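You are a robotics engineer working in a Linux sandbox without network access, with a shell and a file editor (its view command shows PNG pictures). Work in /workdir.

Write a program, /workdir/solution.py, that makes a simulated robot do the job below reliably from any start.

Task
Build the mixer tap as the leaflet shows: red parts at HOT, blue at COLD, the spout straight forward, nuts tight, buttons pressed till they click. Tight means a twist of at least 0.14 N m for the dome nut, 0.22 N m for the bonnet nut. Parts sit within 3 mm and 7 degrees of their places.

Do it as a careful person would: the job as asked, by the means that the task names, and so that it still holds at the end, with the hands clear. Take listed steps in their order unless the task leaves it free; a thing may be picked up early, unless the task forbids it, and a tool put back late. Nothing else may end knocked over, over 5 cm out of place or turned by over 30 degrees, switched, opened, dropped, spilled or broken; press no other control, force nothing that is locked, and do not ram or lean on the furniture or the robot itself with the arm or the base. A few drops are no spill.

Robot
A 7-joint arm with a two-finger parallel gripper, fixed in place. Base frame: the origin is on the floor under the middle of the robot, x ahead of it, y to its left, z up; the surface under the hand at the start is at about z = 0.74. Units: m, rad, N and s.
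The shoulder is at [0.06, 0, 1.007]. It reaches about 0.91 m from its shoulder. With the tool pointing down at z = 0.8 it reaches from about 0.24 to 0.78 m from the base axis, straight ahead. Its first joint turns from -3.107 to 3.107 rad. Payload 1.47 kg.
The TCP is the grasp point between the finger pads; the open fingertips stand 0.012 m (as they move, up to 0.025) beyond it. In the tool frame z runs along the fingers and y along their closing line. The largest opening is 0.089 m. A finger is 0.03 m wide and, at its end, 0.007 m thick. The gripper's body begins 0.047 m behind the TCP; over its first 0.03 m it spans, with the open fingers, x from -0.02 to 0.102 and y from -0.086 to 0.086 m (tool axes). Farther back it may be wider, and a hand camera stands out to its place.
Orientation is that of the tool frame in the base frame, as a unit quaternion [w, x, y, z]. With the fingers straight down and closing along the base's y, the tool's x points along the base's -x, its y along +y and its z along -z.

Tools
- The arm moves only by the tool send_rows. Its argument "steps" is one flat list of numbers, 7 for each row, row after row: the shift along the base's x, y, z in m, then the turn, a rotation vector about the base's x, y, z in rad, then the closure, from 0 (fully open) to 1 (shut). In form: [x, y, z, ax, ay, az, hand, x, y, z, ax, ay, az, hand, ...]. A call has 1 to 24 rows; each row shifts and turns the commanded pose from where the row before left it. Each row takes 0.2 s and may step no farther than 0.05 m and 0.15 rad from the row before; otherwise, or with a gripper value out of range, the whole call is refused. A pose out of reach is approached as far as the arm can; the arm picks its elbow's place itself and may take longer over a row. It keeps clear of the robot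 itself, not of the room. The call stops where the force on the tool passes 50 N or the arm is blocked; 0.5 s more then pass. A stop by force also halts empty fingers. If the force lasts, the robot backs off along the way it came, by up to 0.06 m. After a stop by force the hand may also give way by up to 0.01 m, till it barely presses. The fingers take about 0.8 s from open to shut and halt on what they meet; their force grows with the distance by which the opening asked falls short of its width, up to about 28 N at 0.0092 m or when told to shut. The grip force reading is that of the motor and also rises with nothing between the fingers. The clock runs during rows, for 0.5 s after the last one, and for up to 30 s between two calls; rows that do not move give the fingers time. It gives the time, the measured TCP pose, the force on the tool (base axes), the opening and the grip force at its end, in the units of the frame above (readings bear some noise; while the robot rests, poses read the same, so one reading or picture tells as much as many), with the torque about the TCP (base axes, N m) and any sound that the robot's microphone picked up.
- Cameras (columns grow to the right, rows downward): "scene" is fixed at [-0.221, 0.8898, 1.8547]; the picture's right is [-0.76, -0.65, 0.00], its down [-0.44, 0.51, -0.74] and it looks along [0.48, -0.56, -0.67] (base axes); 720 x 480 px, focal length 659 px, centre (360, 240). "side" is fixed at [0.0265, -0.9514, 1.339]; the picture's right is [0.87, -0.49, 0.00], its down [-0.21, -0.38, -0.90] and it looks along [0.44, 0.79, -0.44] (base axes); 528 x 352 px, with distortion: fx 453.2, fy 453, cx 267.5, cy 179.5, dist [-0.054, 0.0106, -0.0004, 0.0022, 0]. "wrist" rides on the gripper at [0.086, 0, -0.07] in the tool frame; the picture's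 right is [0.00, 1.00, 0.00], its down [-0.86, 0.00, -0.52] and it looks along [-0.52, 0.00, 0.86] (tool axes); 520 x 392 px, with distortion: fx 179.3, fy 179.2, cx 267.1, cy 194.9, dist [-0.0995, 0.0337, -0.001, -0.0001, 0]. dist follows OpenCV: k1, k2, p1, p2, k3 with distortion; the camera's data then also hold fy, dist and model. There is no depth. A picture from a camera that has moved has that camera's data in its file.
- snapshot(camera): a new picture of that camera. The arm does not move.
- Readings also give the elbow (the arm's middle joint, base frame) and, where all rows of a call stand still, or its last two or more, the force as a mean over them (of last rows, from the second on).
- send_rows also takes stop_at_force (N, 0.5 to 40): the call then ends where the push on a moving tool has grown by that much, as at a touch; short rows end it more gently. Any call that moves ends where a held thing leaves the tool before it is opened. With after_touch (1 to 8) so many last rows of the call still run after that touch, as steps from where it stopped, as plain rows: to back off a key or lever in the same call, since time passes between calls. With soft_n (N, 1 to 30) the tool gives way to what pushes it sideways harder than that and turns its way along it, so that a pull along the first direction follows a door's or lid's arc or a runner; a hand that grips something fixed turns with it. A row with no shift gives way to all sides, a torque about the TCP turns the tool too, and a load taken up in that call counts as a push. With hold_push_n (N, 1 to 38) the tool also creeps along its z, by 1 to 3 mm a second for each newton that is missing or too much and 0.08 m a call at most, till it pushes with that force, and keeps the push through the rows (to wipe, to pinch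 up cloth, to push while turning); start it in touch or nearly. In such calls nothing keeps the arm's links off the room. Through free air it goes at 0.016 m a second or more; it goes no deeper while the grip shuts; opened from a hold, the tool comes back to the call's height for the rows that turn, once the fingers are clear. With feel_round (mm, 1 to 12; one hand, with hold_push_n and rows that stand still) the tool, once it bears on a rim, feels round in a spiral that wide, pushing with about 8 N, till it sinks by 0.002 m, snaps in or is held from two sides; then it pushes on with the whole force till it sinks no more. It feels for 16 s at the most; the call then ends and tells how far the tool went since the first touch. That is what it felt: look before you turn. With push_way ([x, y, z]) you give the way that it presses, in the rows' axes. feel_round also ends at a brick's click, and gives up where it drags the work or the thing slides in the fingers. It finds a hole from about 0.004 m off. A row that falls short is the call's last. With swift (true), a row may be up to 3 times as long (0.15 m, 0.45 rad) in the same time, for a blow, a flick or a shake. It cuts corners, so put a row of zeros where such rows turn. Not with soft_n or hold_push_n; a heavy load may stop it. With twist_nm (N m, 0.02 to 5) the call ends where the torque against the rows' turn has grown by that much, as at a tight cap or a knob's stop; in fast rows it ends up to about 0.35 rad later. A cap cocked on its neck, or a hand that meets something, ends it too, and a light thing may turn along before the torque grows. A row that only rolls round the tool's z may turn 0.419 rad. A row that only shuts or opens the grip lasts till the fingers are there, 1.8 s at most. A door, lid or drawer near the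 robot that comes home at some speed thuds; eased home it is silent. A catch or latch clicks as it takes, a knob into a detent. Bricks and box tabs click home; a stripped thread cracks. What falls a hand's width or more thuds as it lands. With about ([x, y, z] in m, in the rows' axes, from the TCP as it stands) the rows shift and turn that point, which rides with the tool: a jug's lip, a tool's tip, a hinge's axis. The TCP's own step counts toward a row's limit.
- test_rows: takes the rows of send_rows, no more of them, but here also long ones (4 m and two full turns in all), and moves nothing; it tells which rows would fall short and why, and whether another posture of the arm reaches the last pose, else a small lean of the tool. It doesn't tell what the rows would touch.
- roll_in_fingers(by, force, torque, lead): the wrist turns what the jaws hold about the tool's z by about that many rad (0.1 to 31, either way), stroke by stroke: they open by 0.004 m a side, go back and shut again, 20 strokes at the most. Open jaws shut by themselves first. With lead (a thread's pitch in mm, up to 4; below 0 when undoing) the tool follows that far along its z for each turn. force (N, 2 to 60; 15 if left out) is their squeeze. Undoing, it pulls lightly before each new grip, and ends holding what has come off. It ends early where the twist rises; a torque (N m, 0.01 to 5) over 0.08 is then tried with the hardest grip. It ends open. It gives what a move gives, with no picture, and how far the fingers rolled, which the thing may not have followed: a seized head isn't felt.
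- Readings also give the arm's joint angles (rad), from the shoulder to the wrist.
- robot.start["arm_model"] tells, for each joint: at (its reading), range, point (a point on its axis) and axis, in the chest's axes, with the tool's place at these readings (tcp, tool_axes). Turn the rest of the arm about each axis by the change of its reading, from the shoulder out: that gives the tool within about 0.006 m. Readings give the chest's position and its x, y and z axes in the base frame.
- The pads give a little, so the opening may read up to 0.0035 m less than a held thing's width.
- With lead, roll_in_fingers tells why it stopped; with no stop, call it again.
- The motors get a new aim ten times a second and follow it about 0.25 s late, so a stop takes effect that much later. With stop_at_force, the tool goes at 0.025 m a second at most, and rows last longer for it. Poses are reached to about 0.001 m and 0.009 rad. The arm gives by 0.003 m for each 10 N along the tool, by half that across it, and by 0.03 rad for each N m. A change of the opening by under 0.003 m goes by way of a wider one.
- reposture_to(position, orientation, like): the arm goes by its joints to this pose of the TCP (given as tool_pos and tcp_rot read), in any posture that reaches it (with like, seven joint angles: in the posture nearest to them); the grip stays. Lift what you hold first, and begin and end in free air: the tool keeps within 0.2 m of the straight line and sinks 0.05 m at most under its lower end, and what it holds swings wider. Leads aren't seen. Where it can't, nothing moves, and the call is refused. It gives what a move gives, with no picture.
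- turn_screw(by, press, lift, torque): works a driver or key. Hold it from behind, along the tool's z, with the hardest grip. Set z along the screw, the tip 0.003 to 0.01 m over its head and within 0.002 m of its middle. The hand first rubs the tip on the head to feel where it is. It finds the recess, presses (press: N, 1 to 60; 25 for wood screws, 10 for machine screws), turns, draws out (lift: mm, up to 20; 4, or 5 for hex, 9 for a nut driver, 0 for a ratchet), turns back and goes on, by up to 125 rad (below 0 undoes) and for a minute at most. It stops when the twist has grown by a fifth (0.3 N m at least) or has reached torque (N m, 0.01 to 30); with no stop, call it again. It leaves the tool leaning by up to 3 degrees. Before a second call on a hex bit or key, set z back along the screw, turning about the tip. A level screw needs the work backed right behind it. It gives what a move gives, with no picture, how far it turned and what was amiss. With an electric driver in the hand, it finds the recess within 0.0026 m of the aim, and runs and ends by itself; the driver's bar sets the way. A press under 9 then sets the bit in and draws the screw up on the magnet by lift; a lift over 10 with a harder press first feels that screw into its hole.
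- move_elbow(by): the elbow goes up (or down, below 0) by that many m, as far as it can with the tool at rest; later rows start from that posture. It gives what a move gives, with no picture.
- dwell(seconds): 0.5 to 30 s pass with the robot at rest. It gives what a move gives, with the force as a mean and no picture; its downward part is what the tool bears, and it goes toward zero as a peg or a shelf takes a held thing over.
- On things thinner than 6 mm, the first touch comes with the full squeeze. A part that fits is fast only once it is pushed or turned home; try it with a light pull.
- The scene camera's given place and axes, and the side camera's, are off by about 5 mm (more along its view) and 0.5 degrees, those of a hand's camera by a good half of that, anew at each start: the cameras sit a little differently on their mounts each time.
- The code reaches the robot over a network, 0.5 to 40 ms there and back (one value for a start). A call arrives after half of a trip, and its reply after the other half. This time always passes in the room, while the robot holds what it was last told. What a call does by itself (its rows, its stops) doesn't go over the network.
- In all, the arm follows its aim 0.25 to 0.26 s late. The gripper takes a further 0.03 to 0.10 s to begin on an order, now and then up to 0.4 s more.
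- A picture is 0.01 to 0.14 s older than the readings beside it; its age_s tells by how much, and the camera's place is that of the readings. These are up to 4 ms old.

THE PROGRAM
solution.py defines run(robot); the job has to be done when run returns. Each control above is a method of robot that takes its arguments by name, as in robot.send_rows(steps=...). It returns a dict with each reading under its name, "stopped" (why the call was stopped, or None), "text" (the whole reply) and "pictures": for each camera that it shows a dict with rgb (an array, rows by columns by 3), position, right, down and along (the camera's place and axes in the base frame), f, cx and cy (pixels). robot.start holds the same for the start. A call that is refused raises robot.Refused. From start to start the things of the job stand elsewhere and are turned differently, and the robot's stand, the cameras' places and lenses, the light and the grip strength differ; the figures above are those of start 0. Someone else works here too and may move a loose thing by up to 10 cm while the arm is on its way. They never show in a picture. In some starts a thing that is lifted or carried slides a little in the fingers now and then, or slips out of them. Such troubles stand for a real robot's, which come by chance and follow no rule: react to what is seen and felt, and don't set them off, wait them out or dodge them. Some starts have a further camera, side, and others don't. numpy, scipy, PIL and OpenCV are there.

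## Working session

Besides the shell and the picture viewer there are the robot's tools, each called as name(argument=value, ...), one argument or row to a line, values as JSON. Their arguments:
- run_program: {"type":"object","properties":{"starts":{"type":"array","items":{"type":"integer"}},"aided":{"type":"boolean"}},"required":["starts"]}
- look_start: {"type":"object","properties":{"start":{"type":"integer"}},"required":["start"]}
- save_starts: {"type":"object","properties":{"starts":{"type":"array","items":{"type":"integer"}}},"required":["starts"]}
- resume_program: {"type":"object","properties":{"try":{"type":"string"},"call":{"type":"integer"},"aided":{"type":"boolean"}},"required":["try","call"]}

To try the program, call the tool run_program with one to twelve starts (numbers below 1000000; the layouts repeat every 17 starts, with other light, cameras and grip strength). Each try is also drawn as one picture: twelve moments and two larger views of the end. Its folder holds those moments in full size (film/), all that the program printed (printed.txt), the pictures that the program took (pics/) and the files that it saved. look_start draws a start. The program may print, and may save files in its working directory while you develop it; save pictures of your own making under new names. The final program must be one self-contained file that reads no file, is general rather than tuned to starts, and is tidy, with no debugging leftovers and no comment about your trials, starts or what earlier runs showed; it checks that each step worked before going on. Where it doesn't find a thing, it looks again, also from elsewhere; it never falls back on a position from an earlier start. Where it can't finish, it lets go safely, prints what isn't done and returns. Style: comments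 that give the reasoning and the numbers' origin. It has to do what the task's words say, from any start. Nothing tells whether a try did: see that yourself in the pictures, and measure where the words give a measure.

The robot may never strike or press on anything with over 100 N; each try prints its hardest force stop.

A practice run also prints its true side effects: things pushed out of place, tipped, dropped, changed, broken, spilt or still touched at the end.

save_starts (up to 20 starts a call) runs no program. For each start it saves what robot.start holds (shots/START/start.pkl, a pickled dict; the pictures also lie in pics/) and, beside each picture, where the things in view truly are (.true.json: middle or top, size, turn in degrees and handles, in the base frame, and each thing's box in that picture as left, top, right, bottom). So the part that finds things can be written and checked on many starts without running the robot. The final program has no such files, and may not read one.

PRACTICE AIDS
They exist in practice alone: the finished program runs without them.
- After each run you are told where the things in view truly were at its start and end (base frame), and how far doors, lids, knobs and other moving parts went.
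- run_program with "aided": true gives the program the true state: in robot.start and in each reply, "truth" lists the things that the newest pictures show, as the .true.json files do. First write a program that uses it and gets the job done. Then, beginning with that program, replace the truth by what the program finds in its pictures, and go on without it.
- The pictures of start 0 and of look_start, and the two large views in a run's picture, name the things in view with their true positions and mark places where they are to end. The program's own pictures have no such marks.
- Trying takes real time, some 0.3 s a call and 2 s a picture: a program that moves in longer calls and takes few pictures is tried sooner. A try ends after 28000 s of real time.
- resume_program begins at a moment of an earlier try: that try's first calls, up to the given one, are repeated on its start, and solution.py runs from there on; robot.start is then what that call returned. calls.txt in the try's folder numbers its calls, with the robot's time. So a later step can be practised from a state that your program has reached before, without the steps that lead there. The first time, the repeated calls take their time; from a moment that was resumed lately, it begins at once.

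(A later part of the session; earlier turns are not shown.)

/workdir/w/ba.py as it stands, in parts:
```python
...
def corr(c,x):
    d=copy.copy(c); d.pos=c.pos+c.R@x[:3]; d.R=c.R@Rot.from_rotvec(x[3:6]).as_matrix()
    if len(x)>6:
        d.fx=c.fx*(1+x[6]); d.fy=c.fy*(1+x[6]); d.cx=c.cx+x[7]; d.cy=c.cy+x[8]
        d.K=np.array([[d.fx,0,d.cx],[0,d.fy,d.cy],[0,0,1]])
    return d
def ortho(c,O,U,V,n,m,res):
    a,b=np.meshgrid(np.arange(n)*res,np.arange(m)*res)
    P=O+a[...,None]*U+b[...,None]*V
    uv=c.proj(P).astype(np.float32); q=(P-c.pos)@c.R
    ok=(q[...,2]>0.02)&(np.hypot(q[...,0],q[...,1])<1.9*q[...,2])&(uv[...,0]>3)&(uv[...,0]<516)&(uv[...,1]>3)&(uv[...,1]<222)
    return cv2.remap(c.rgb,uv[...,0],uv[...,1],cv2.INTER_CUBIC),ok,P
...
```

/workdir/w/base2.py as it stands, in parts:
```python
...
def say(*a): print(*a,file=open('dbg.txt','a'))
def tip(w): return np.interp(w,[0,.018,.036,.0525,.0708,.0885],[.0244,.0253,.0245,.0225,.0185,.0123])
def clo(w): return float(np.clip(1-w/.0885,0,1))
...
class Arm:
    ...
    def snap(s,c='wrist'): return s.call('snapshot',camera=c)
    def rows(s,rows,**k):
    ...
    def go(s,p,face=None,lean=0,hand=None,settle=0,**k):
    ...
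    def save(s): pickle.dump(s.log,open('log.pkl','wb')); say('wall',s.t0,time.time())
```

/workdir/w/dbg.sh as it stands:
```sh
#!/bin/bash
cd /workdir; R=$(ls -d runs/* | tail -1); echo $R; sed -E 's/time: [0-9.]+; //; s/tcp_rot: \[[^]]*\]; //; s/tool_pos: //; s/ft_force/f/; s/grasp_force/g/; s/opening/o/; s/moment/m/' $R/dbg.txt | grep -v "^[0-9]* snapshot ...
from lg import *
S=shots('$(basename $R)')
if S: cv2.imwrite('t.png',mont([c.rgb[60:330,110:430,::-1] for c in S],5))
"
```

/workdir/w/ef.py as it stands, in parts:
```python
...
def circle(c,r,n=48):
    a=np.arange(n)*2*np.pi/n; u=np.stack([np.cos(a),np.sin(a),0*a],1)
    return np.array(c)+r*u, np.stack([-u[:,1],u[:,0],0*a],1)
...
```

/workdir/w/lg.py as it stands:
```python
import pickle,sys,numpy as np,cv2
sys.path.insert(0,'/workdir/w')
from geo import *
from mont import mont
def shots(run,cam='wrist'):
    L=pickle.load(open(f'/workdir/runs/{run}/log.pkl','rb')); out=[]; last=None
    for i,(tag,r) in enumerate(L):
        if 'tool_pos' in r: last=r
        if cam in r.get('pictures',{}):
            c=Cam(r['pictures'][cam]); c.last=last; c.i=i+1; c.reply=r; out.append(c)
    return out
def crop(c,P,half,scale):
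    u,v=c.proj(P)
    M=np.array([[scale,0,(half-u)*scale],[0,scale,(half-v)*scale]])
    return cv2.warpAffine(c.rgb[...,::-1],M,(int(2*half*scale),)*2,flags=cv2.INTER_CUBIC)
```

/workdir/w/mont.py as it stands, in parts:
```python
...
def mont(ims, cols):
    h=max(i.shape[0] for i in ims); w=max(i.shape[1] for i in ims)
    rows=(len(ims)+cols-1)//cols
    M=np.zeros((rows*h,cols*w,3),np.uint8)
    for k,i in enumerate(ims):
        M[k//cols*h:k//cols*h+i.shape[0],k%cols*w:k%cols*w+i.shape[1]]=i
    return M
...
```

View /workdir/w/t.png

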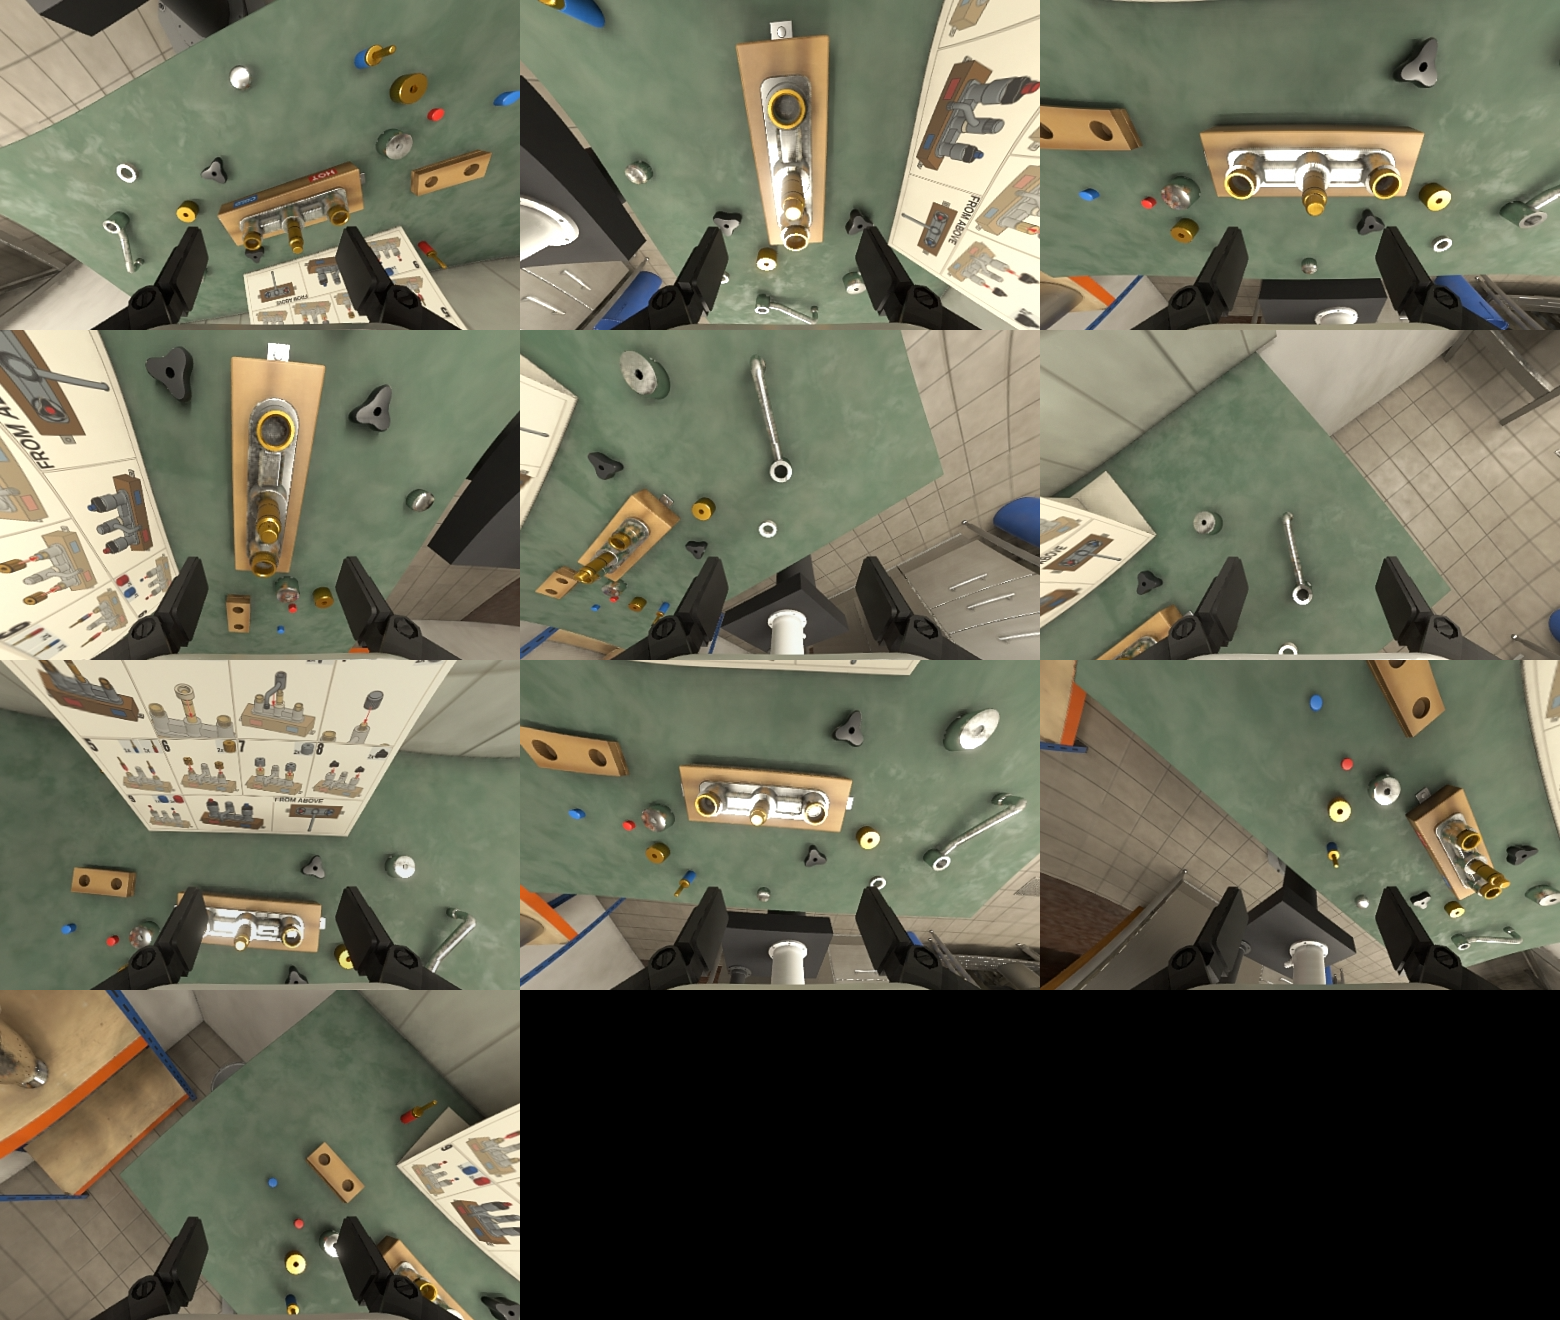

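View /workdir/w/t2.png

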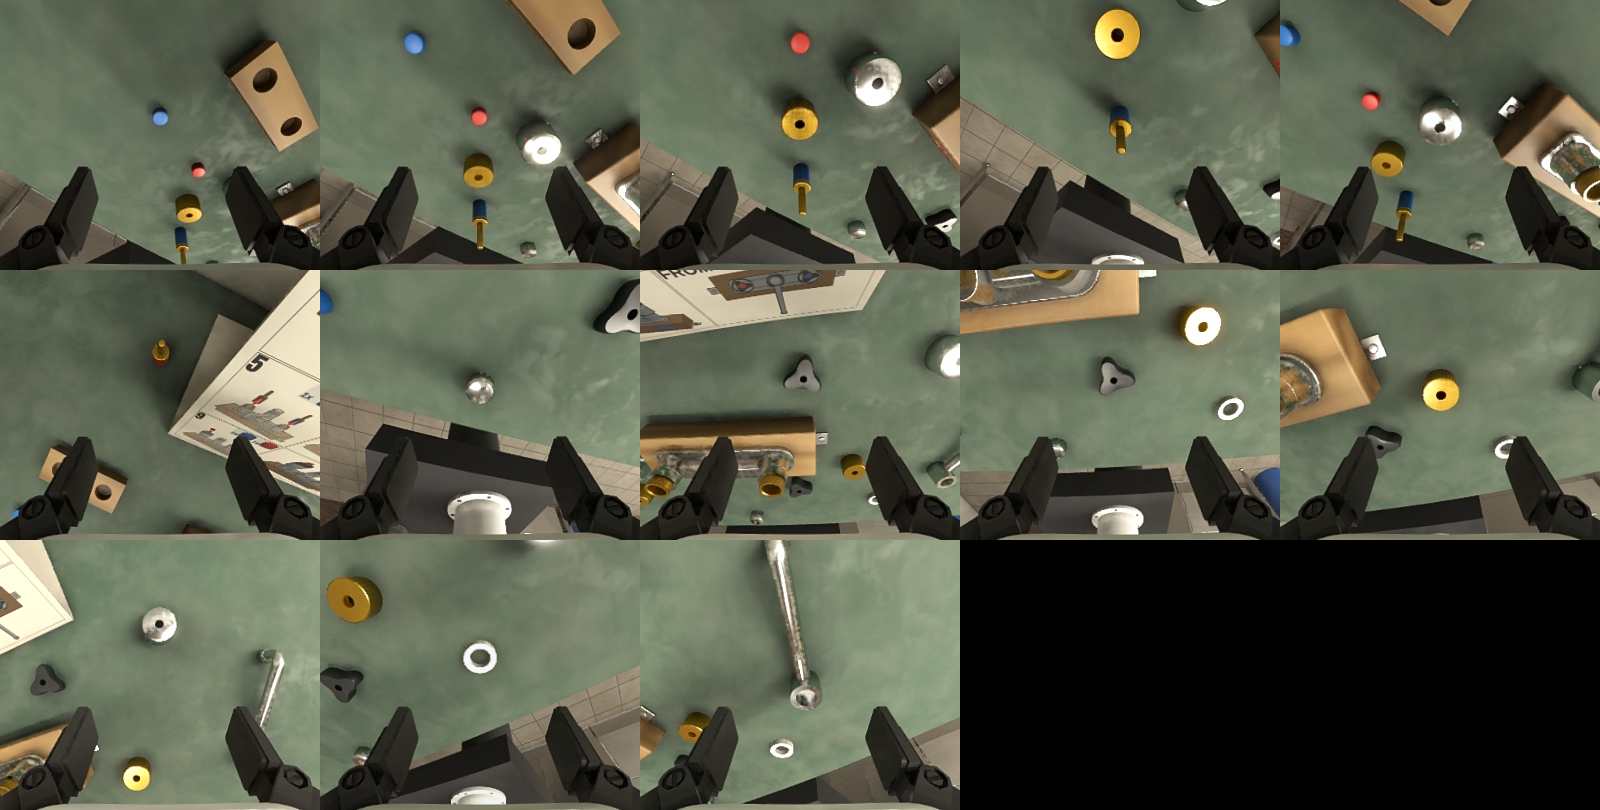

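```bash
cd /workdir; grep -h "^err" runs/012_start*/dbg.txt | paste - - - - - - - - | sed 's/err //g'
cat > w/help2.py <<'EOF'
def exact(A,p,face=None,tol=.00025,n=4):
    p=np.array(p,float); A.go(p,face)
    for i in range(n):
        e=p-A.p
        if np.hypot(*e[:2])<tol: break
        A.rows([[*e,0,0,0,A.hand]])
    say('exact',((A.p-p)*1e3).round(2),i)
def pick(A,x,y,w,h,face,hi=.93):
    say('== pick',x,y)
    A.go([x,y,hi],face,hand=clo(w+.02))
    exact(A,[x,y,.74+h+tip(w)],face,.0006,2)
    A.rows([Z+[1]])
    p=A.p; say('grip',A.last['opening'],A.last['grasp_force'])
    A.go([x,y,hi],face)
    o=np.array([x,y,.74])-p; n=np.array([np.cos(face),np.sin(face),0])
    return np.array([o@n,0,o[2]])
def put(A,x,y,z,o,face,hi=.93):
    n=np.array([np.cos(face),np.sin(face),0]); p=np.array([x,y,z-o[2]])-o[0]*n
    A.go([*p[:2],max(hi,p[2])],face); exact(A,p,face)
def lower(A,dz,F=3):
    n=int(np.ceil(dz/.005))
    return A.rows([[0,0,-dz/n,0,0,0,A.hand]]*n,stop_at_force=F)
def leave(A,w,hi=.95):
    A.rows([Z+[clo(w+.012)]]); A.go([*A.aim[:2],hi])
def tell(A,name,near=(.5,.03)):
    r=A.snap()
    say([(t['name'],t['centre'],t['yaw'],t['tilt'],t['foot_top_z']) for t in r['truth'] if name in t['name'] and np.hypot(t['centre'][0]-near[0],t['centre'][1]-near[1])<.1])
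def screw(A,w,turn,twist,lead=.0015,step=.41):
    n=int(round(abs(turn)/step)); s=np.sign(turn)*step
    return A.rows([[0,0,-lead*s/6.283,0,0,-s,A.hand]]*n,twist_nm=twist)
EOF
cat > w/e10.py <<'EOF'
def run(robot):
    try: run2(A:=Arm(robot))
    finally: A.save()
def run2(A):
    bx,by=.4997-.0002,.0298+.076
    A.go([.45,-.15,.97],-.3)
    o=pick(A,.3308,.2443,.008,.052,.7,.95); say('o',o)
    put(A,bx,by,.838,o,0,.95); A.snap()
    lower(A,.05); say('cart bottom',A.p[2]+o[2],A.p); tell(A,'valve')
    leave(A,.008); tell(A,'valve')
    o=pick(A,.3237,.0738,.0388,.005,.3,.95); say('o',o)
    put(A,bx,by,.895,o,2.6,.95); A.snap()
    lower(A,.075); say('nut bottom',A.p[2]+o[2],A.p); tell(A,'')
    for k in range(8):
        r=screw(A,.039,4.92,.3); say('nut bottom',A.p[2]+o[2],A.last['joint angles'][6],A.last['moment']); tell(A,'bonnet')
        if r['stopped']: break
        A.rows([Z+[clo(.05)]])
        A.rows([[0,0,0,0,0,.41,A.hand]]*12)
        A.rows([Z+[1]])
    leave(A,.039); tell(A,'')
    o=pick(A,.2502,.197,.049,.006,.7,.95); say('o',o)
    put(A,bx,by,.895,o,0,.95); A.snap()
    lower(A,.08); say('bell bottom',A.p[2]+o[2],A.p); tell(A,'')
    leave(A,.049); tell(A,'')
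    A.go([.5325,-.2182,.95],0);A.go([.5325,-.2182,.85],0); A.snap()
EOF
cat w/base2.py w/help2.py w/e10.py > solution.py
```

```text
[-0.8 -1.8 -0.1]	[-0.7 -1.6  0.4]	[-0.7 -1.2 -0.6]	[-0.5 -1.2  0. ]	[-0.1 -0.9  0.3]	[ 0.6 -1.6 -0.3]	[-0.7 -1.4 -0.1]	[-0.1 -0.1  0. ]
[0.4 2.  1.7]	[0.4 0.8 1.7]	[-0.3  0.2  1.3]	[ 0.5 -0.1 -0.2]	[0.1 0.  0.4]	[ 0.3  0.4 -0.3]	[-0.7  0.2 -0.9]	[-0.4  0.3 -1.4]
[ 0.9 -1.  -0.9]	[ 0.8 -1.  -1.3]	[ 0.5 -0.1 -0.7]	[ 1.1  0.1 -0.9]	[ 0.5 -0.5 -1.1]	[ 0.3 -0.5 -0.5]	[ 0.6 -0.3 -0.5]	[ 0.3 -0.9 -0.4]
[-1.5  0.9 -0.4]	[-1.7  0.8 -0.4]	[-0.3  0.8 -0.2]	[-1.4  0.6 -0.4]	[ 0.   0.6 -0.8]	[-0.3  0.5 -0.8]	[-0.2  0.7  0.2]	[ 0.   1.3 -0.4]
```

run_program(
  starts=[0],
  aided=true,
)

```text
start 0: the program ran to its end; ended at 93 s after 73 calls; force stops 0; side effects: none; picture: runs/013_start0/film.png
truly, at the start (base frame, m): bearing ring middle [0.373, -0.023, 0.745], turned -122.0 degrees; swing spout middle [0.4, -0.312, 0.763], turned -59.0 degrees; valve cartridge middle [0.331, 0.245, 0.777], turned 58.0 degrees; bell cover middle [0.251, 0.197, 0.755], turned -134.0 degrees; three-wing handle middle [0.537, -0.215, 0.75], turned 34.0 degrees; valve cartridge middle [0.475, 0.228, 0.751], turned 22.0 degrees; bell cover middle [0.665, -0.454, 0.755], turned 13.0 degrees; three-wing handle middle [0.614, -0.031, 0.75], turned -46.0 degrees; dome nut middle [0.297, -0.111, 0.75], turned -69.0 degrees; bonnet nut middle [0.324, 0.074, 0.753], turned -176.0 degrees; index button middle [0.626, 0.301, 0.746], turned 144.0 degrees; bonnet nut middle [0.31, -0.201, 0.753], turned -142.0 degrees; index button middle [0.675, 0.421, 0.746], turned 32.0 degrees
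truly, at the end (base frame, m): bearing ring middle [0.373, -0.023, 0.745], turned -122.0 degrees; swing spout middle [0.4, -0.312, 0.763], turned -59.0 degrees; valve cartridge middle [0.5, 0.106, 0.845], turned 17.0 degrees; bell cover middle [0.499, 0.107, 0.839], turned -174.0 degrees; three-wing handle middle [0.537, -0.215, 0.75], turned 34.0 degrees; valve cartridge middle [0.475, 0.228, 0.751], turned 22.0 degrees; bell cover middle [0.665, -0.454, 0.755], turned 13.0 degrees; three-wing handle middle [0.614, -0.031, 0.75], turned -46.0 degrees; dome nut middle [0.297, -0.111, 0.75], turned -69.0 degrees; bonnet nut middle [0.5, 0.106, 0.837], turned -67.0 degrees; index button middle [0.626, 0.301, 0.746], turned 144.0 degrees; bonnet nut middle [0.31, -0.201, 0.753], turned -142.0 degrees; index button middle [0.675, 0.421, 0.746], turned 32.0 degrees; tap leaflet middle [0.766, 0.044, 0.873], turned -89.0 degrees
```

```bash
cd /workdir; bash w/dbg.sh
```

```text
runs/013_start0
== pick 0.3308 0.2443
exact [-0.1 -0.3 -1.1] 0
grip 0.0081 28.0
o [ 0.00045095  0.         -0.0748    ]
exact [ 0.65 -0.2  -0.8 ] 3
13 rows10 {'stop_at_force': 3} | 3.3 [0.4999, 0.1056, 0.8828]; f: [-0.5, 1.3, 0.5]; m: [-0.02, 0.0, -0.01]; o: 0.0081; g: 27.7; stopped in row 8: F
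cart bottom 0.808 [0.4999 0.1056 0.8828]
[('valve cartridge', [0.501, 0.106, 0.845], 17.0, 1, [0.808, 0.882])]
[('valve cartridge', [0.5, 0.106, 0.845], 17.0, 0, [0.808, 0.882])]
== pick 0.3237 0.0738
exact [0.6  0.2  0.44] 1
grip 0.0382 28.2
o [-0.00053677  0.         -0.0295    ]
exact [ 0.36 -0.48  1.1 ] 3
31 rows15 {'stop_at_force': 3} | 7.3 [0.4996, 0.1063, 0.8579]; f: [2.9, 0.6, -1.8]; m: [0.01, -0.05, 0.0]; o: 0.038; g: 27.7; stopped in row 15: F
nut bottom 0.8284 [0.4996 0.1063 0.8579]
[('valve cartridge', [0.5, 0.106, 0.845], 18.0, 0, [0.808, 0.882]), ('bonnet nut', [0.5, 0.106, 0.841], -45.0, 0, [0.828, 0.854])]
33 rows12 {'twist_nm': 0.3} | 6.6 [0.4998, 0.1059, 0.857]; f: [2.0, 0.4, -2.3]; m: [0.03, 0.01, 0.05]; o: 0.038; g: 27.9
nut bottom 0.8275 2.538 [0.03, 0.01, 0.05]
[('bonnet nut', [0.5, 0.106, 0.84], 33.0, 0, [0.827, 0.853])]
38 rows12 {'twist_nm': 0.3} | 7.0 [0.4994, 0.1057, 0.8576]; f: [1.3, -0.3, 0.5]; m: [0.02, -0.16, 0.01]; o: 0.0393; g: 27.1
nut bottom 0.8281000000000001 2.552 [0.02, -0.16, 0.01]
[('bonnet nut', [0.5, 0.106, 0.839], 111.0, 0, [0.826, 0.852])]
43 rows12 {'twist_nm': 0.3} | 7.3 [0.4995, 0.1057, 0.8563]; f: [3.4, 2.2, 0.6]; m: [-0.12, -0.04, 0.03]; o: 0.0389; g: 28.1
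nut bottom 0.8268 2.553 [-0.12, -0.04, 0.03]
[('bonnet nut', [0.5, 0.106, 0.838], -172.0, 0, [0.825, 0.851])]
48 rows12 {'twist_nm': 0.3} | 8.4 [0.4994, 0.1047, 0.8548]; f: [-0.3, -1.7, 0.4]; m: [-0.16, -0.35, 0.1]; o: 0.0379; g: 27.5; stopped in row 12: the torque grew by the amount asked; the commanded pose is now the measured one
nut bottom 0.8253 2.18 [-0.16, -0.35, 0.1]
[('bonnet nut', [0.5, 0.106, 0.837], -67.0, 0, [0.824, 0.85])]
[('valve cartridge', [0.5, 0.106, 0.845], 17.0, 0, [0.808, 0.882]), ('bonnet nut', [0.5, 0.106, 0.837], -67.0, 0, [0.824, 0.85])]
== pick 0.2502 0.197
exact [-0.2  -0.6  -0.32] 1
grip 0.0486 28.3
o [ 0.00032622  0.         -0.0285    ]
exact [ 0.23  0.5  -0.2 ] 3
66 rows16 {'stop_at_force': 3} | 6.8 [0.4982, 0.1066, 0.8523]; f: [0.2, 0.2, 1.0]; m: [-0.04, 0.03, -0.03]; o: 0.0486; g: 27.8; stopped in row 16: F
bell bottom 0.8238 [0.4982 0.1066 0.8523]
[('valve cartridge', [0.5, 0.106, 0.845], 17.0, 0, [0.808, 0.882]), ('bell cover', [0.499, 0.107, 0.839], -174.0, 0, [0.824, 0.854]), ('bonnet nut', [0.5, 0.106, 0.837], -67.0, 0, [0.824, 0.85])]
[('valve cartridge', [0.5, 0.106, 0.845], 17.0, 0, [0.808, 0.882]), ('bell cover', [0.499, 0.107, 0.839], -174.0, 0, [0.824, 0.854]), ('bonnet nut', [0.5, 0.106, 0.837], -67.0, 0, [0.824, 0.85])]
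wall 1797954444.2328687 1797954617.8772724
```

View /workdir/w/t.png

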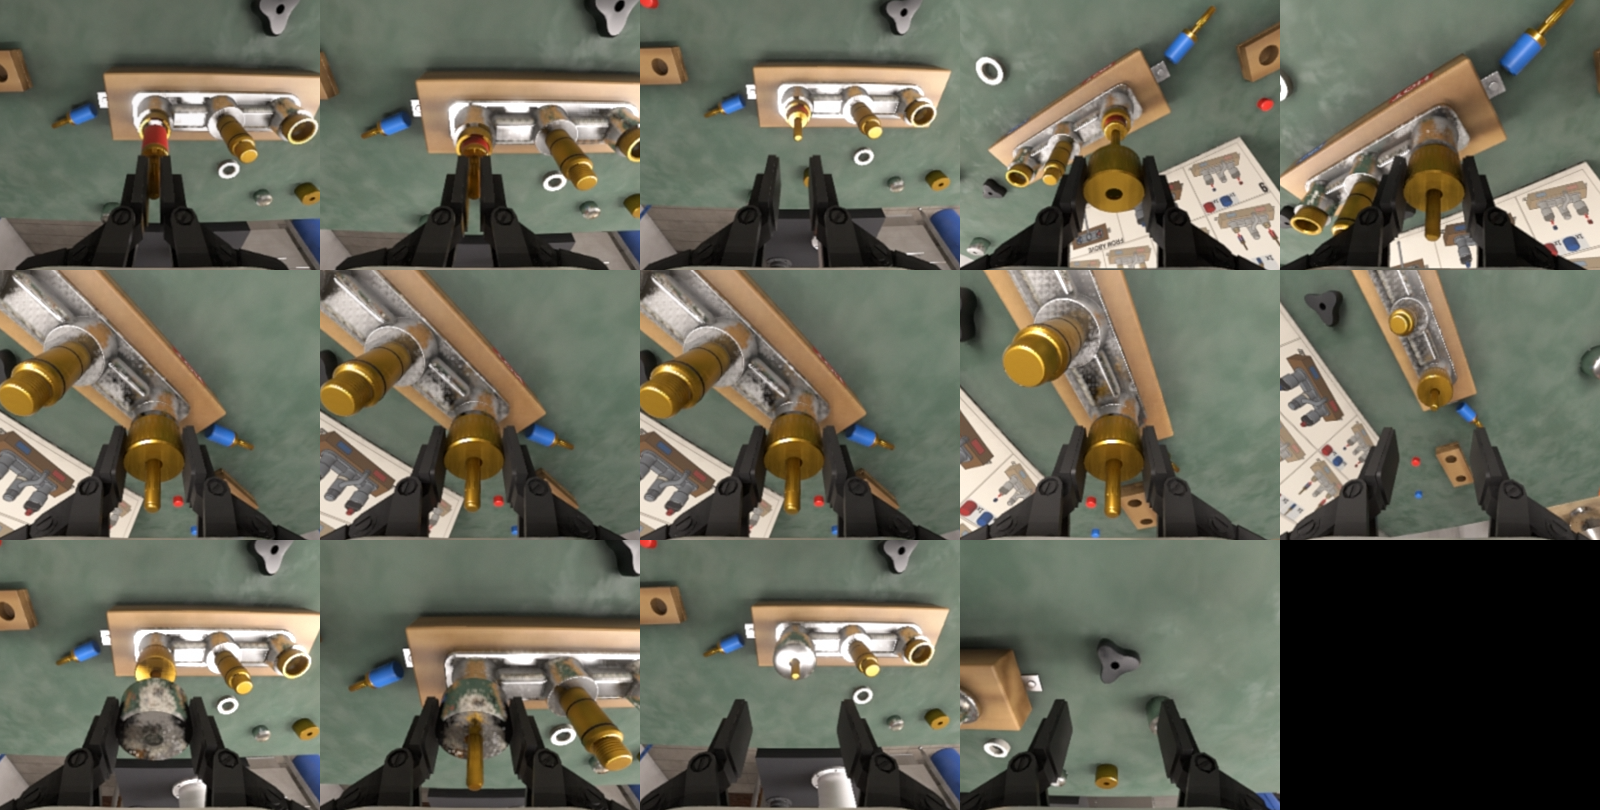

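```bash
cd /workdir/w; python3 -c "
from ef import *
x0=np.load('cal0.npy')
c=corr(shots('013_start0')[-1],x0)
im,ok,P=ortho(c,np.array([.5325-.04,-.2182-.04,.76]),np.array([1.,0,0]),np.array([0,1.,0]),800,800,.0001)
im=im[...,::-1].copy()
for r in (4.4,10,15,20,27): cv2.circle(im,(400,400),int(r*10),(255,0,255),1)
c=corr(shots('012_start3')[3],np.zeros(6))
im2=cv2.resize(c.rgb[20:220,0:130,::-1],None,fx=4,fy=4,interpolation=cv2.INTER_CUBIC)
cv2.imwrite('t2.png',np.hstack([im,im2]))
"
```

```text
(no output)
```

View /workdir/w/t2.png

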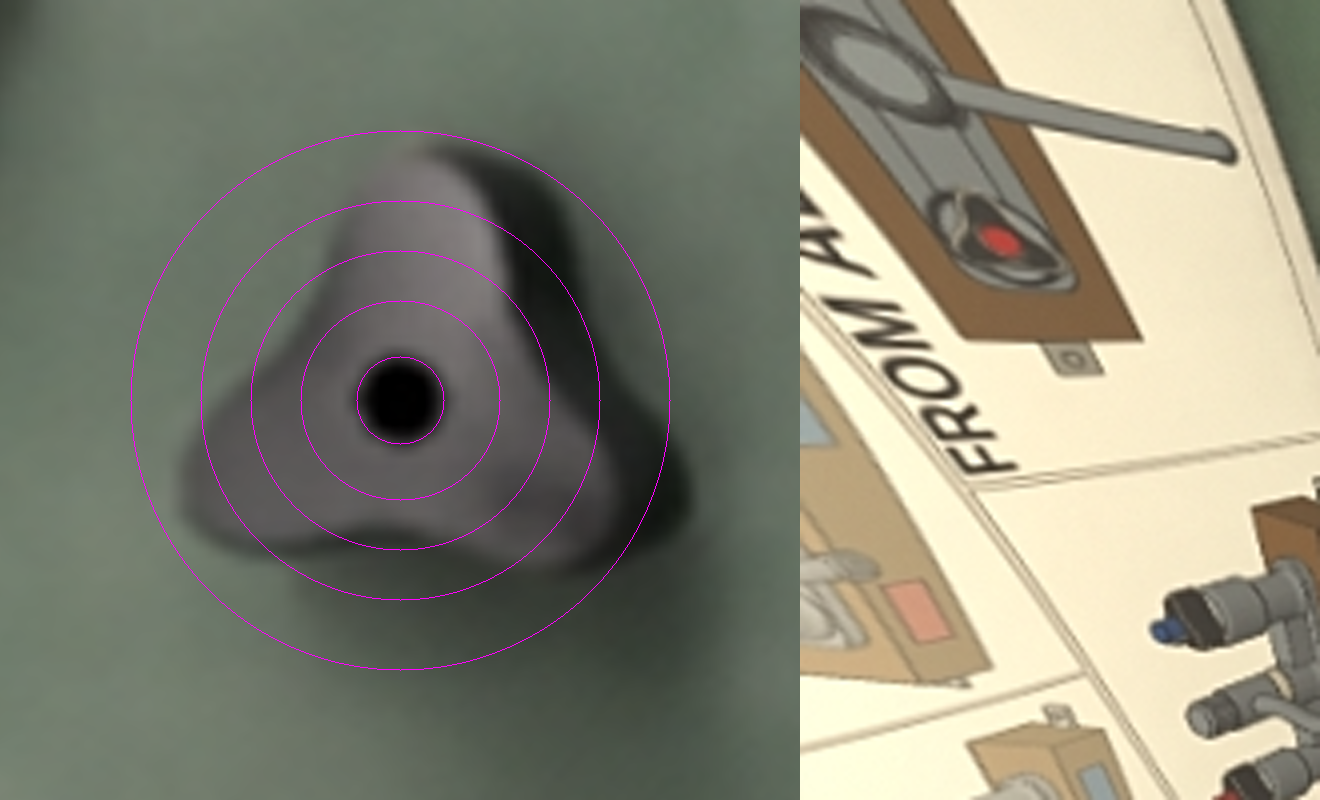

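```bash
cd /workdir/w; python3 -c "
from ef import *
import json
B=json.load(open('bodies.json'))
out=[]
for run,s in (('012_start3',3),('012_start1',1),('012_start6',6),('012_start15',15)):
    b=B[s] if isinstance(B,list) else B[str(s)]
    b=b[-3:]
    U=np.array([np.cos(b[2]),np.sin(b[2]),0]); V=np.array([-U[1],U[0],0]); O=np.array([b[0],b[1],.745])+.165*U
    W=U*.512+np.array([0,0,.859])
    for c in shots(run)[1:4]:
        im,ok,P=ortho(c,O+.06*V+.13*W,-V,-W,760,330,.0004)
        if ok.mean()>.5: out.append(im[...,::-1]*ok[...,None])
print(len(out))
cv2.imwrite('t2.png',mont(out[:8],2))
"
```

```text
4
```

View /workdir/w/t2.png

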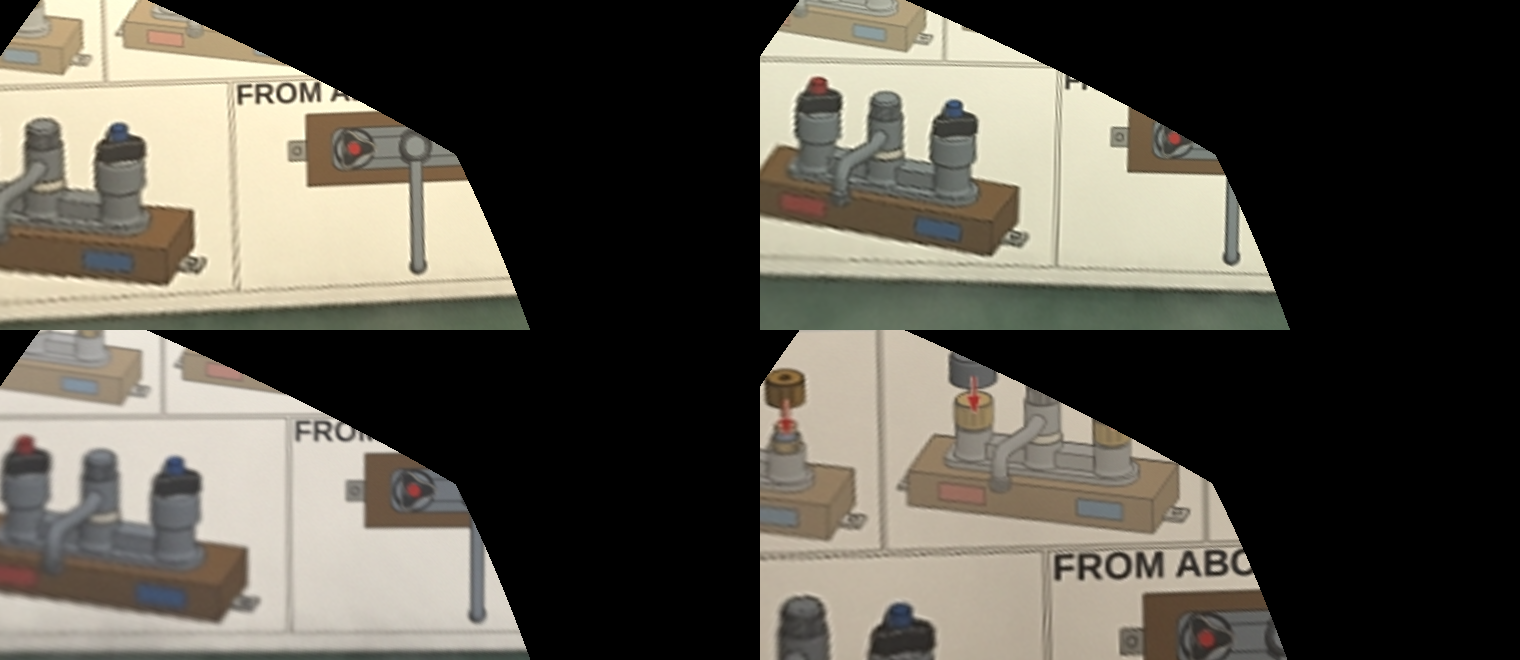

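```bash
cd /workdir; cat > w/e11.py <<'EOF'
def run(robot):
    try: run2(A:=Arm(robot))
    finally: A.save()
def run2(A):
    bx,by=.4997-.0002,.0298+.076
    w=np.radians(-86); f=w+np.pi/2; d=.0042
    o=pick(A,.5325+d*np.cos(w),-.2182+d*np.sin(w),.042,.004,f,.95); say('o',o)
    A.snap()
    put(A,bx,by-d,.888,o,0,.95); A.snap()
    for k in range(4):
        lower(A,.045); say('handle bottom',A.p[2]+o[2],A.p); tell(A,'')
        if A.p[2]+o[2]<.87: break
        put(A,bx,by-d,.886,o,0,.9)
    lower(A,.02,10); say('handle bottom',A.p[2]+o[2],A.p); tell(A,'')
    leave(A,.042); tell(A,'')
    o=pick(A,.6253,.3002,.018,.003,.5,.95); say('o',o)
    put(A,bx,by,.887,o,0,.95); A.snap()
    for F in (2,5,10,15,20):
        r=lower(A,.015,F); say('button bottom',A.p[2]+o[2],A.p); tell(A,'button')
        if 'click' in r['text']: break
    leave(A,.018); tell(A,'')
EOF
cat w/base2.py w/help2.py w/e11.py > solution.py
```

```text
(no output)
```

resume_program(
  try="013_start0",
  call=72,
  aided=true,
)

```text
start 0: the program ran to its end; ended at 150 s after 76 calls; force stops 0; side effects: none; picture: runs/014_start0/film.png
truly, at the start (base frame, m): bearing ring middle [0.373, -0.023, 0.745], turned -122.0 degrees; swing spout middle [0.4, -0.312, 0.763], turned -59.0 degrees; valve cartridge middle [0.331, 0.245, 0.777], turned 58.0 degrees; bell cover middle [0.251, 0.197, 0.755], turned -134.0 degrees; three-wing handle middle [0.537, -0.215, 0.75], turned 34.0 degrees; valve cartridge middle [0.475, 0.228, 0.751], turned 22.0 degrees; bell cover middle [0.665, -0.454, 0.755], turned 13.0 degrees; three-wing handle middle [0.614, -0.031, 0.75], turned -46.0 degrees; dome nut middle [0.297, -0.111, 0.75], turned -69.0 degrees; bonnet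 nut middle [0.324, 0.074, 0.753], turned -176.0 degrees; index button middle [0.626, 0.301, 0.746], turned 144.0 degrees; bonnet nut middle [0.31, -0.201, 0.753], turned -142.0 degrees; index button middle [0.675, 0.421, 0.746], turned 32.0 degrees
truly, at the end (base frame, m): bearing ring middle [0.373, -0.023, 0.745], turned -122.0 degrees; swing spout middle [0.4, -0.312, 0.763], turned -59.0 degrees; valve cartridge middle [0.5, 0.106, 0.845], turned 17.0 degrees; bell cover middle [0.499, 0.107, 0.839], turned -174.0 degrees; three-wing handle middle [0.505, 0.108, 0.864], turned 29.0 degrees; valve cartridge middle [0.475, 0.228, 0.751], turned 22.0 degrees; bell cover middle [0.665, -0.454, 0.755], turned 13.0 degrees; three-wing handle middle [0.614, -0.031, 0.75], turned -46.0 degrees; dome nut middle [0.297, -0.111, 0.75], turned -69.0 degrees; bonnet nut middle [0.5, 0.106, 0.837], turned -67.0 degrees; index button middle [0.5, 0.105, 0.88], turned 112.0 degrees; bonnet nut middle [0.31, -0.201, 0.753], turned -142.0 degrees; index button middle [0.675, 0.421, 0.746], turned 32.0 degrees; tap leaflet middle [0.766, 0.044, 0.873], turned -89.0 degrees; cartridge block middle [0.545, 0.34, 0.751], turned -90.0 degrees
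```

```bash
cd /workdir; bash w/dbg.sh
```

```text
runs/014_start0
== pick 0.5327929771897253 -0.22238976901109125
exact [-0.29  0.19  0.13] 1
grip 0.0427 27.9
o [ 0.00037878  0.         -0.0279    ]
exact [-0.42  0.3  -0.3 ] 3
14 rows9 {'stop_at_force': 3} | 2.4 [0.499, 0.1018, 0.9084]; f: [0.0, -1.1, 1.1]; m: [0.01, -0.03, -0.02]; o: 0.0427; g: 27.6; stopped in row 3: F
handle bottom 0.8805 [0.499  0.1018 0.9084]
[('valve cartridge', [0.5, 0.106, 0.845], 17.0, 0, [0.808, 0.882]), ('bell cover', [0.499, 0.107, 0.839], -174.0, 0, [0.824, 0.854]), ('three-wing handle', [0.504, 0.11, 0.89], 31.0, 0, [0.88, 0.901]), ('bonnet nut', [0.5, 0.106, 0.837], -67.0, 0, [0.824, 0.85])]
exact [-0.92  0.1   0.2 ] 3
22 rows9 {'stop_at_force': 3} | 2.5 [0.4987, 0.101, 0.9071]; f: [2.2, -1.1, 2.0]; m: [-0.05, -0.03, 0.0]; o: 0.0427; g: 28.1; stopped in row 4: F
handle bottom 0.8792 [0.4987 0.101  0.9071]
[('valve cartridge', [0.5, 0.106, 0.845], 17.0, 0, [0.808, 0.882]), ('bell cover', [0.499, 0.107, 0.839], -174.0, 0, [0.824, 0.854]), ('three-wing handle', [0.504, 0.109, 0.889], 30.0, 1, [0.879, 0.9]), ('bonnet nut', [0.5, 0.106, 0.837], -67.0, 0, [0.824, 0.85])]
exact [0.48 0.4  0.2 ] 3
30 rows9 {'stop_at_force': 3} | 2.5 [0.4992, 0.1007, 0.9064]; f: [-0.3, -0.6, 0.4]; m: [-0.04, -0.02, -0.01]; o: 0.0427; g: 28.5; stopped in row 3: F
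handle bottom 0.8785 [0.4992 0.1007 0.9064]
[('valve cartridge', [0.5, 0.106, 0.845], 17.0, 0, [0.808, 0.882]), ('bell cover', [0.499, 0.107, 0.839], -174.0, 0, [0.824, 0.854]), ('three-wing handle', [0.505, 0.109, 0.889], 30.0, 0, [0.879, 0.899]), ('bonnet nut', [0.5, 0.106, 0.837], -67.0, 0, [0.824, 0.85])]
exact [ 0.28  0.5  -0.3 ] 3
38 rows9 {'stop_at_force': 3} | 2.0 [0.4994, 0.1023, 0.9085]; f: [0.7, 0.4, -0.1]; m: [0.0, -0.01, 0.01]; o: 0.0427; g: 27.6; stopped in row 3: F
handle bottom 0.8805999999999999 [0.4994 0.1023 0.9085]
[('valve cartridge', [0.5, 0.106, 0.845], 17.0, 0, [0.808, 0.882]), ('bell cover', [0.499, 0.107, 0.839], -174.0, 0, [0.824, 0.854]), ('three-wing handle', [0.505, 0.11, 0.891], 29.0, 0, [0.88, 0.901]), ('bonnet nut', [0.5, 0.106, 0.837], -67.0, 0, [0.824, 0.85])]
exact [0.28 0.9  1.3 ] 3
46 rows4 {'stop_at_force': 10} | 2.6 [0.4992, 0.1009, 0.8947]; f: [0.7, -3.4, -0.6]; m: [-0.03, -0.02, -0.02]; o: 0.0427; g: 28.1
handle bottom 0.8668 [0.4992 0.1009 0.8947]
[('valve cartridge', [0.5, 0.106, 0.845], 17.0, 0, [0.808, 0.882]), ('bell cover', [0.499, 0.107, 0.839], -174.0, 0, [0.824, 0.854]), ('three-wing handle', [0.505, 0.109, 0.877], 30.0, 1, [0.866, 0.887]), ('bonnet nut', [0.5, 0.106, 0.837], -67.0, 0, [0.824, 0.85])]
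[('valve cartridge', [0.5, 0.106, 0.845], 17.0, 0, [0.808, 0.882]), ('bell cover', [0.499, 0.107, 0.839], -174.0, 0, [0.824, 0.854]), ('three-wing handle', [0.505, 0.108, 0.864], 29.0, 0, [0.854, 0.874]), ('bonnet nut', [0.5, 0.106, 0.837], -67.0, 0, [0.824, 0.85])]
== pick 0.6253 0.3002
exact [0.7 0.6 0.6] 1
grip 0.0179 27.8
o [-0.0008142  0.        -0.0289   ]
exact [ 1.19 -0.2   0.1 ] 3
64 rows3 {'stop_at_force': 2} | 2.6 [0.5003, 0.1056, 0.908]; f: [-0.4, 0.3, -0.3]; m: [-0.03, -0.03, 0.01]; o: 0.0179; g: 28.3; stopped in row 3: F
button bottom 0.8791 [0.5003 0.1056 0.908 ]
[('index button', [0.5, 0.105, 0.885], 116.0, 0, [0.879, 0.891])]
66 rows3 {'stop_at_force': 5} | 2.5 [0.5004, 0.1057, 0.9035]; f: [-0.5, -0.6, 0.9]; m: [-0.01, 0.01, -0.02]; o: 0.0179; g: 28.0; heard: snap; stopped in row 3: F
button bottom 0.8745999999999999 [0.5004 0.1057 0.9035]
[('index button', [0.5, 0.106, 0.881], 116.0, 0, [0.875, 0.887])]
68 rows3 {'stop_at_force': 10} | 2.0 [0.5004, 0.1057, 0.9035]; f: [-0.6, -0.5, 1.5]; m: [0.04, -0.01, 0.04]; o: 0.0179; g: 27.7; stopped in row 2: F
button bottom 0.8745999999999999 [0.5004 0.1057 0.9035]
[('index button', [0.5, 0.106, 0.881], 116.0, 0, [0.875, 0.887])]
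70 rows3 {'stop_at_force': 15} | 2.5 [0.5006, 0.1057, 0.9031]; f: [1.6, 0.8, -1.9]; m: [0.04, 0.01, 0.02]; o: 0.0179; g: 27.9; stopped in row 3: F
button bottom 0.8742 [0.5006 0.1057 0.9031]
[('index button', [0.5, 0.106, 0.881], 115.0, 0, [0.875, 0.887])]
72 rows3 {'stop_at_force': 20} | 4.0 [0.5017, 0.1056, 0.8991]; f: [0.2, -0.3, 0.5]; m: [0.04, 0.0, -0.03]; o: 0.0177; g: 27.5; heard: pop; stopped in row 3: F
button bottom 0.8702 [0.5017 0.1056 0.8991]
[('index button', [0.5, 0.105, 0.881], 112.0, 0, [0.875, 0.887])]
74 rows1 {} | 1.5 [0.5003, 0.1058, 0.8991]; f: [-0.3, -0.1, 0.7]; mean force: [0.05, 0.0, 0.19]; m: [-0.03, 0.0, -0.02]; o: 0.0301; g: 0.1; heard: snap
[('valve cartridge', [0.5, 0.106, 0.845], 17.0, 0, [0.808, 0.882]), ('bell cover', [0.499, 0.107, 0.839], -174.0, 0, [0.824, 0.854]), ('three-wing handle', [0.505, 0.108, 0.864], 29.0, 0, [0.854, 0.874]), ('bonnet nut', [0.5, 0.106, 0.837], -67.0, 0, [0.824, 0.85]), ('index button', [0.5, 0.105, 0.88], 112.0, 0, [0.874, 0.886])]
wall 1797954877.7944822 1797954994.3335235
```

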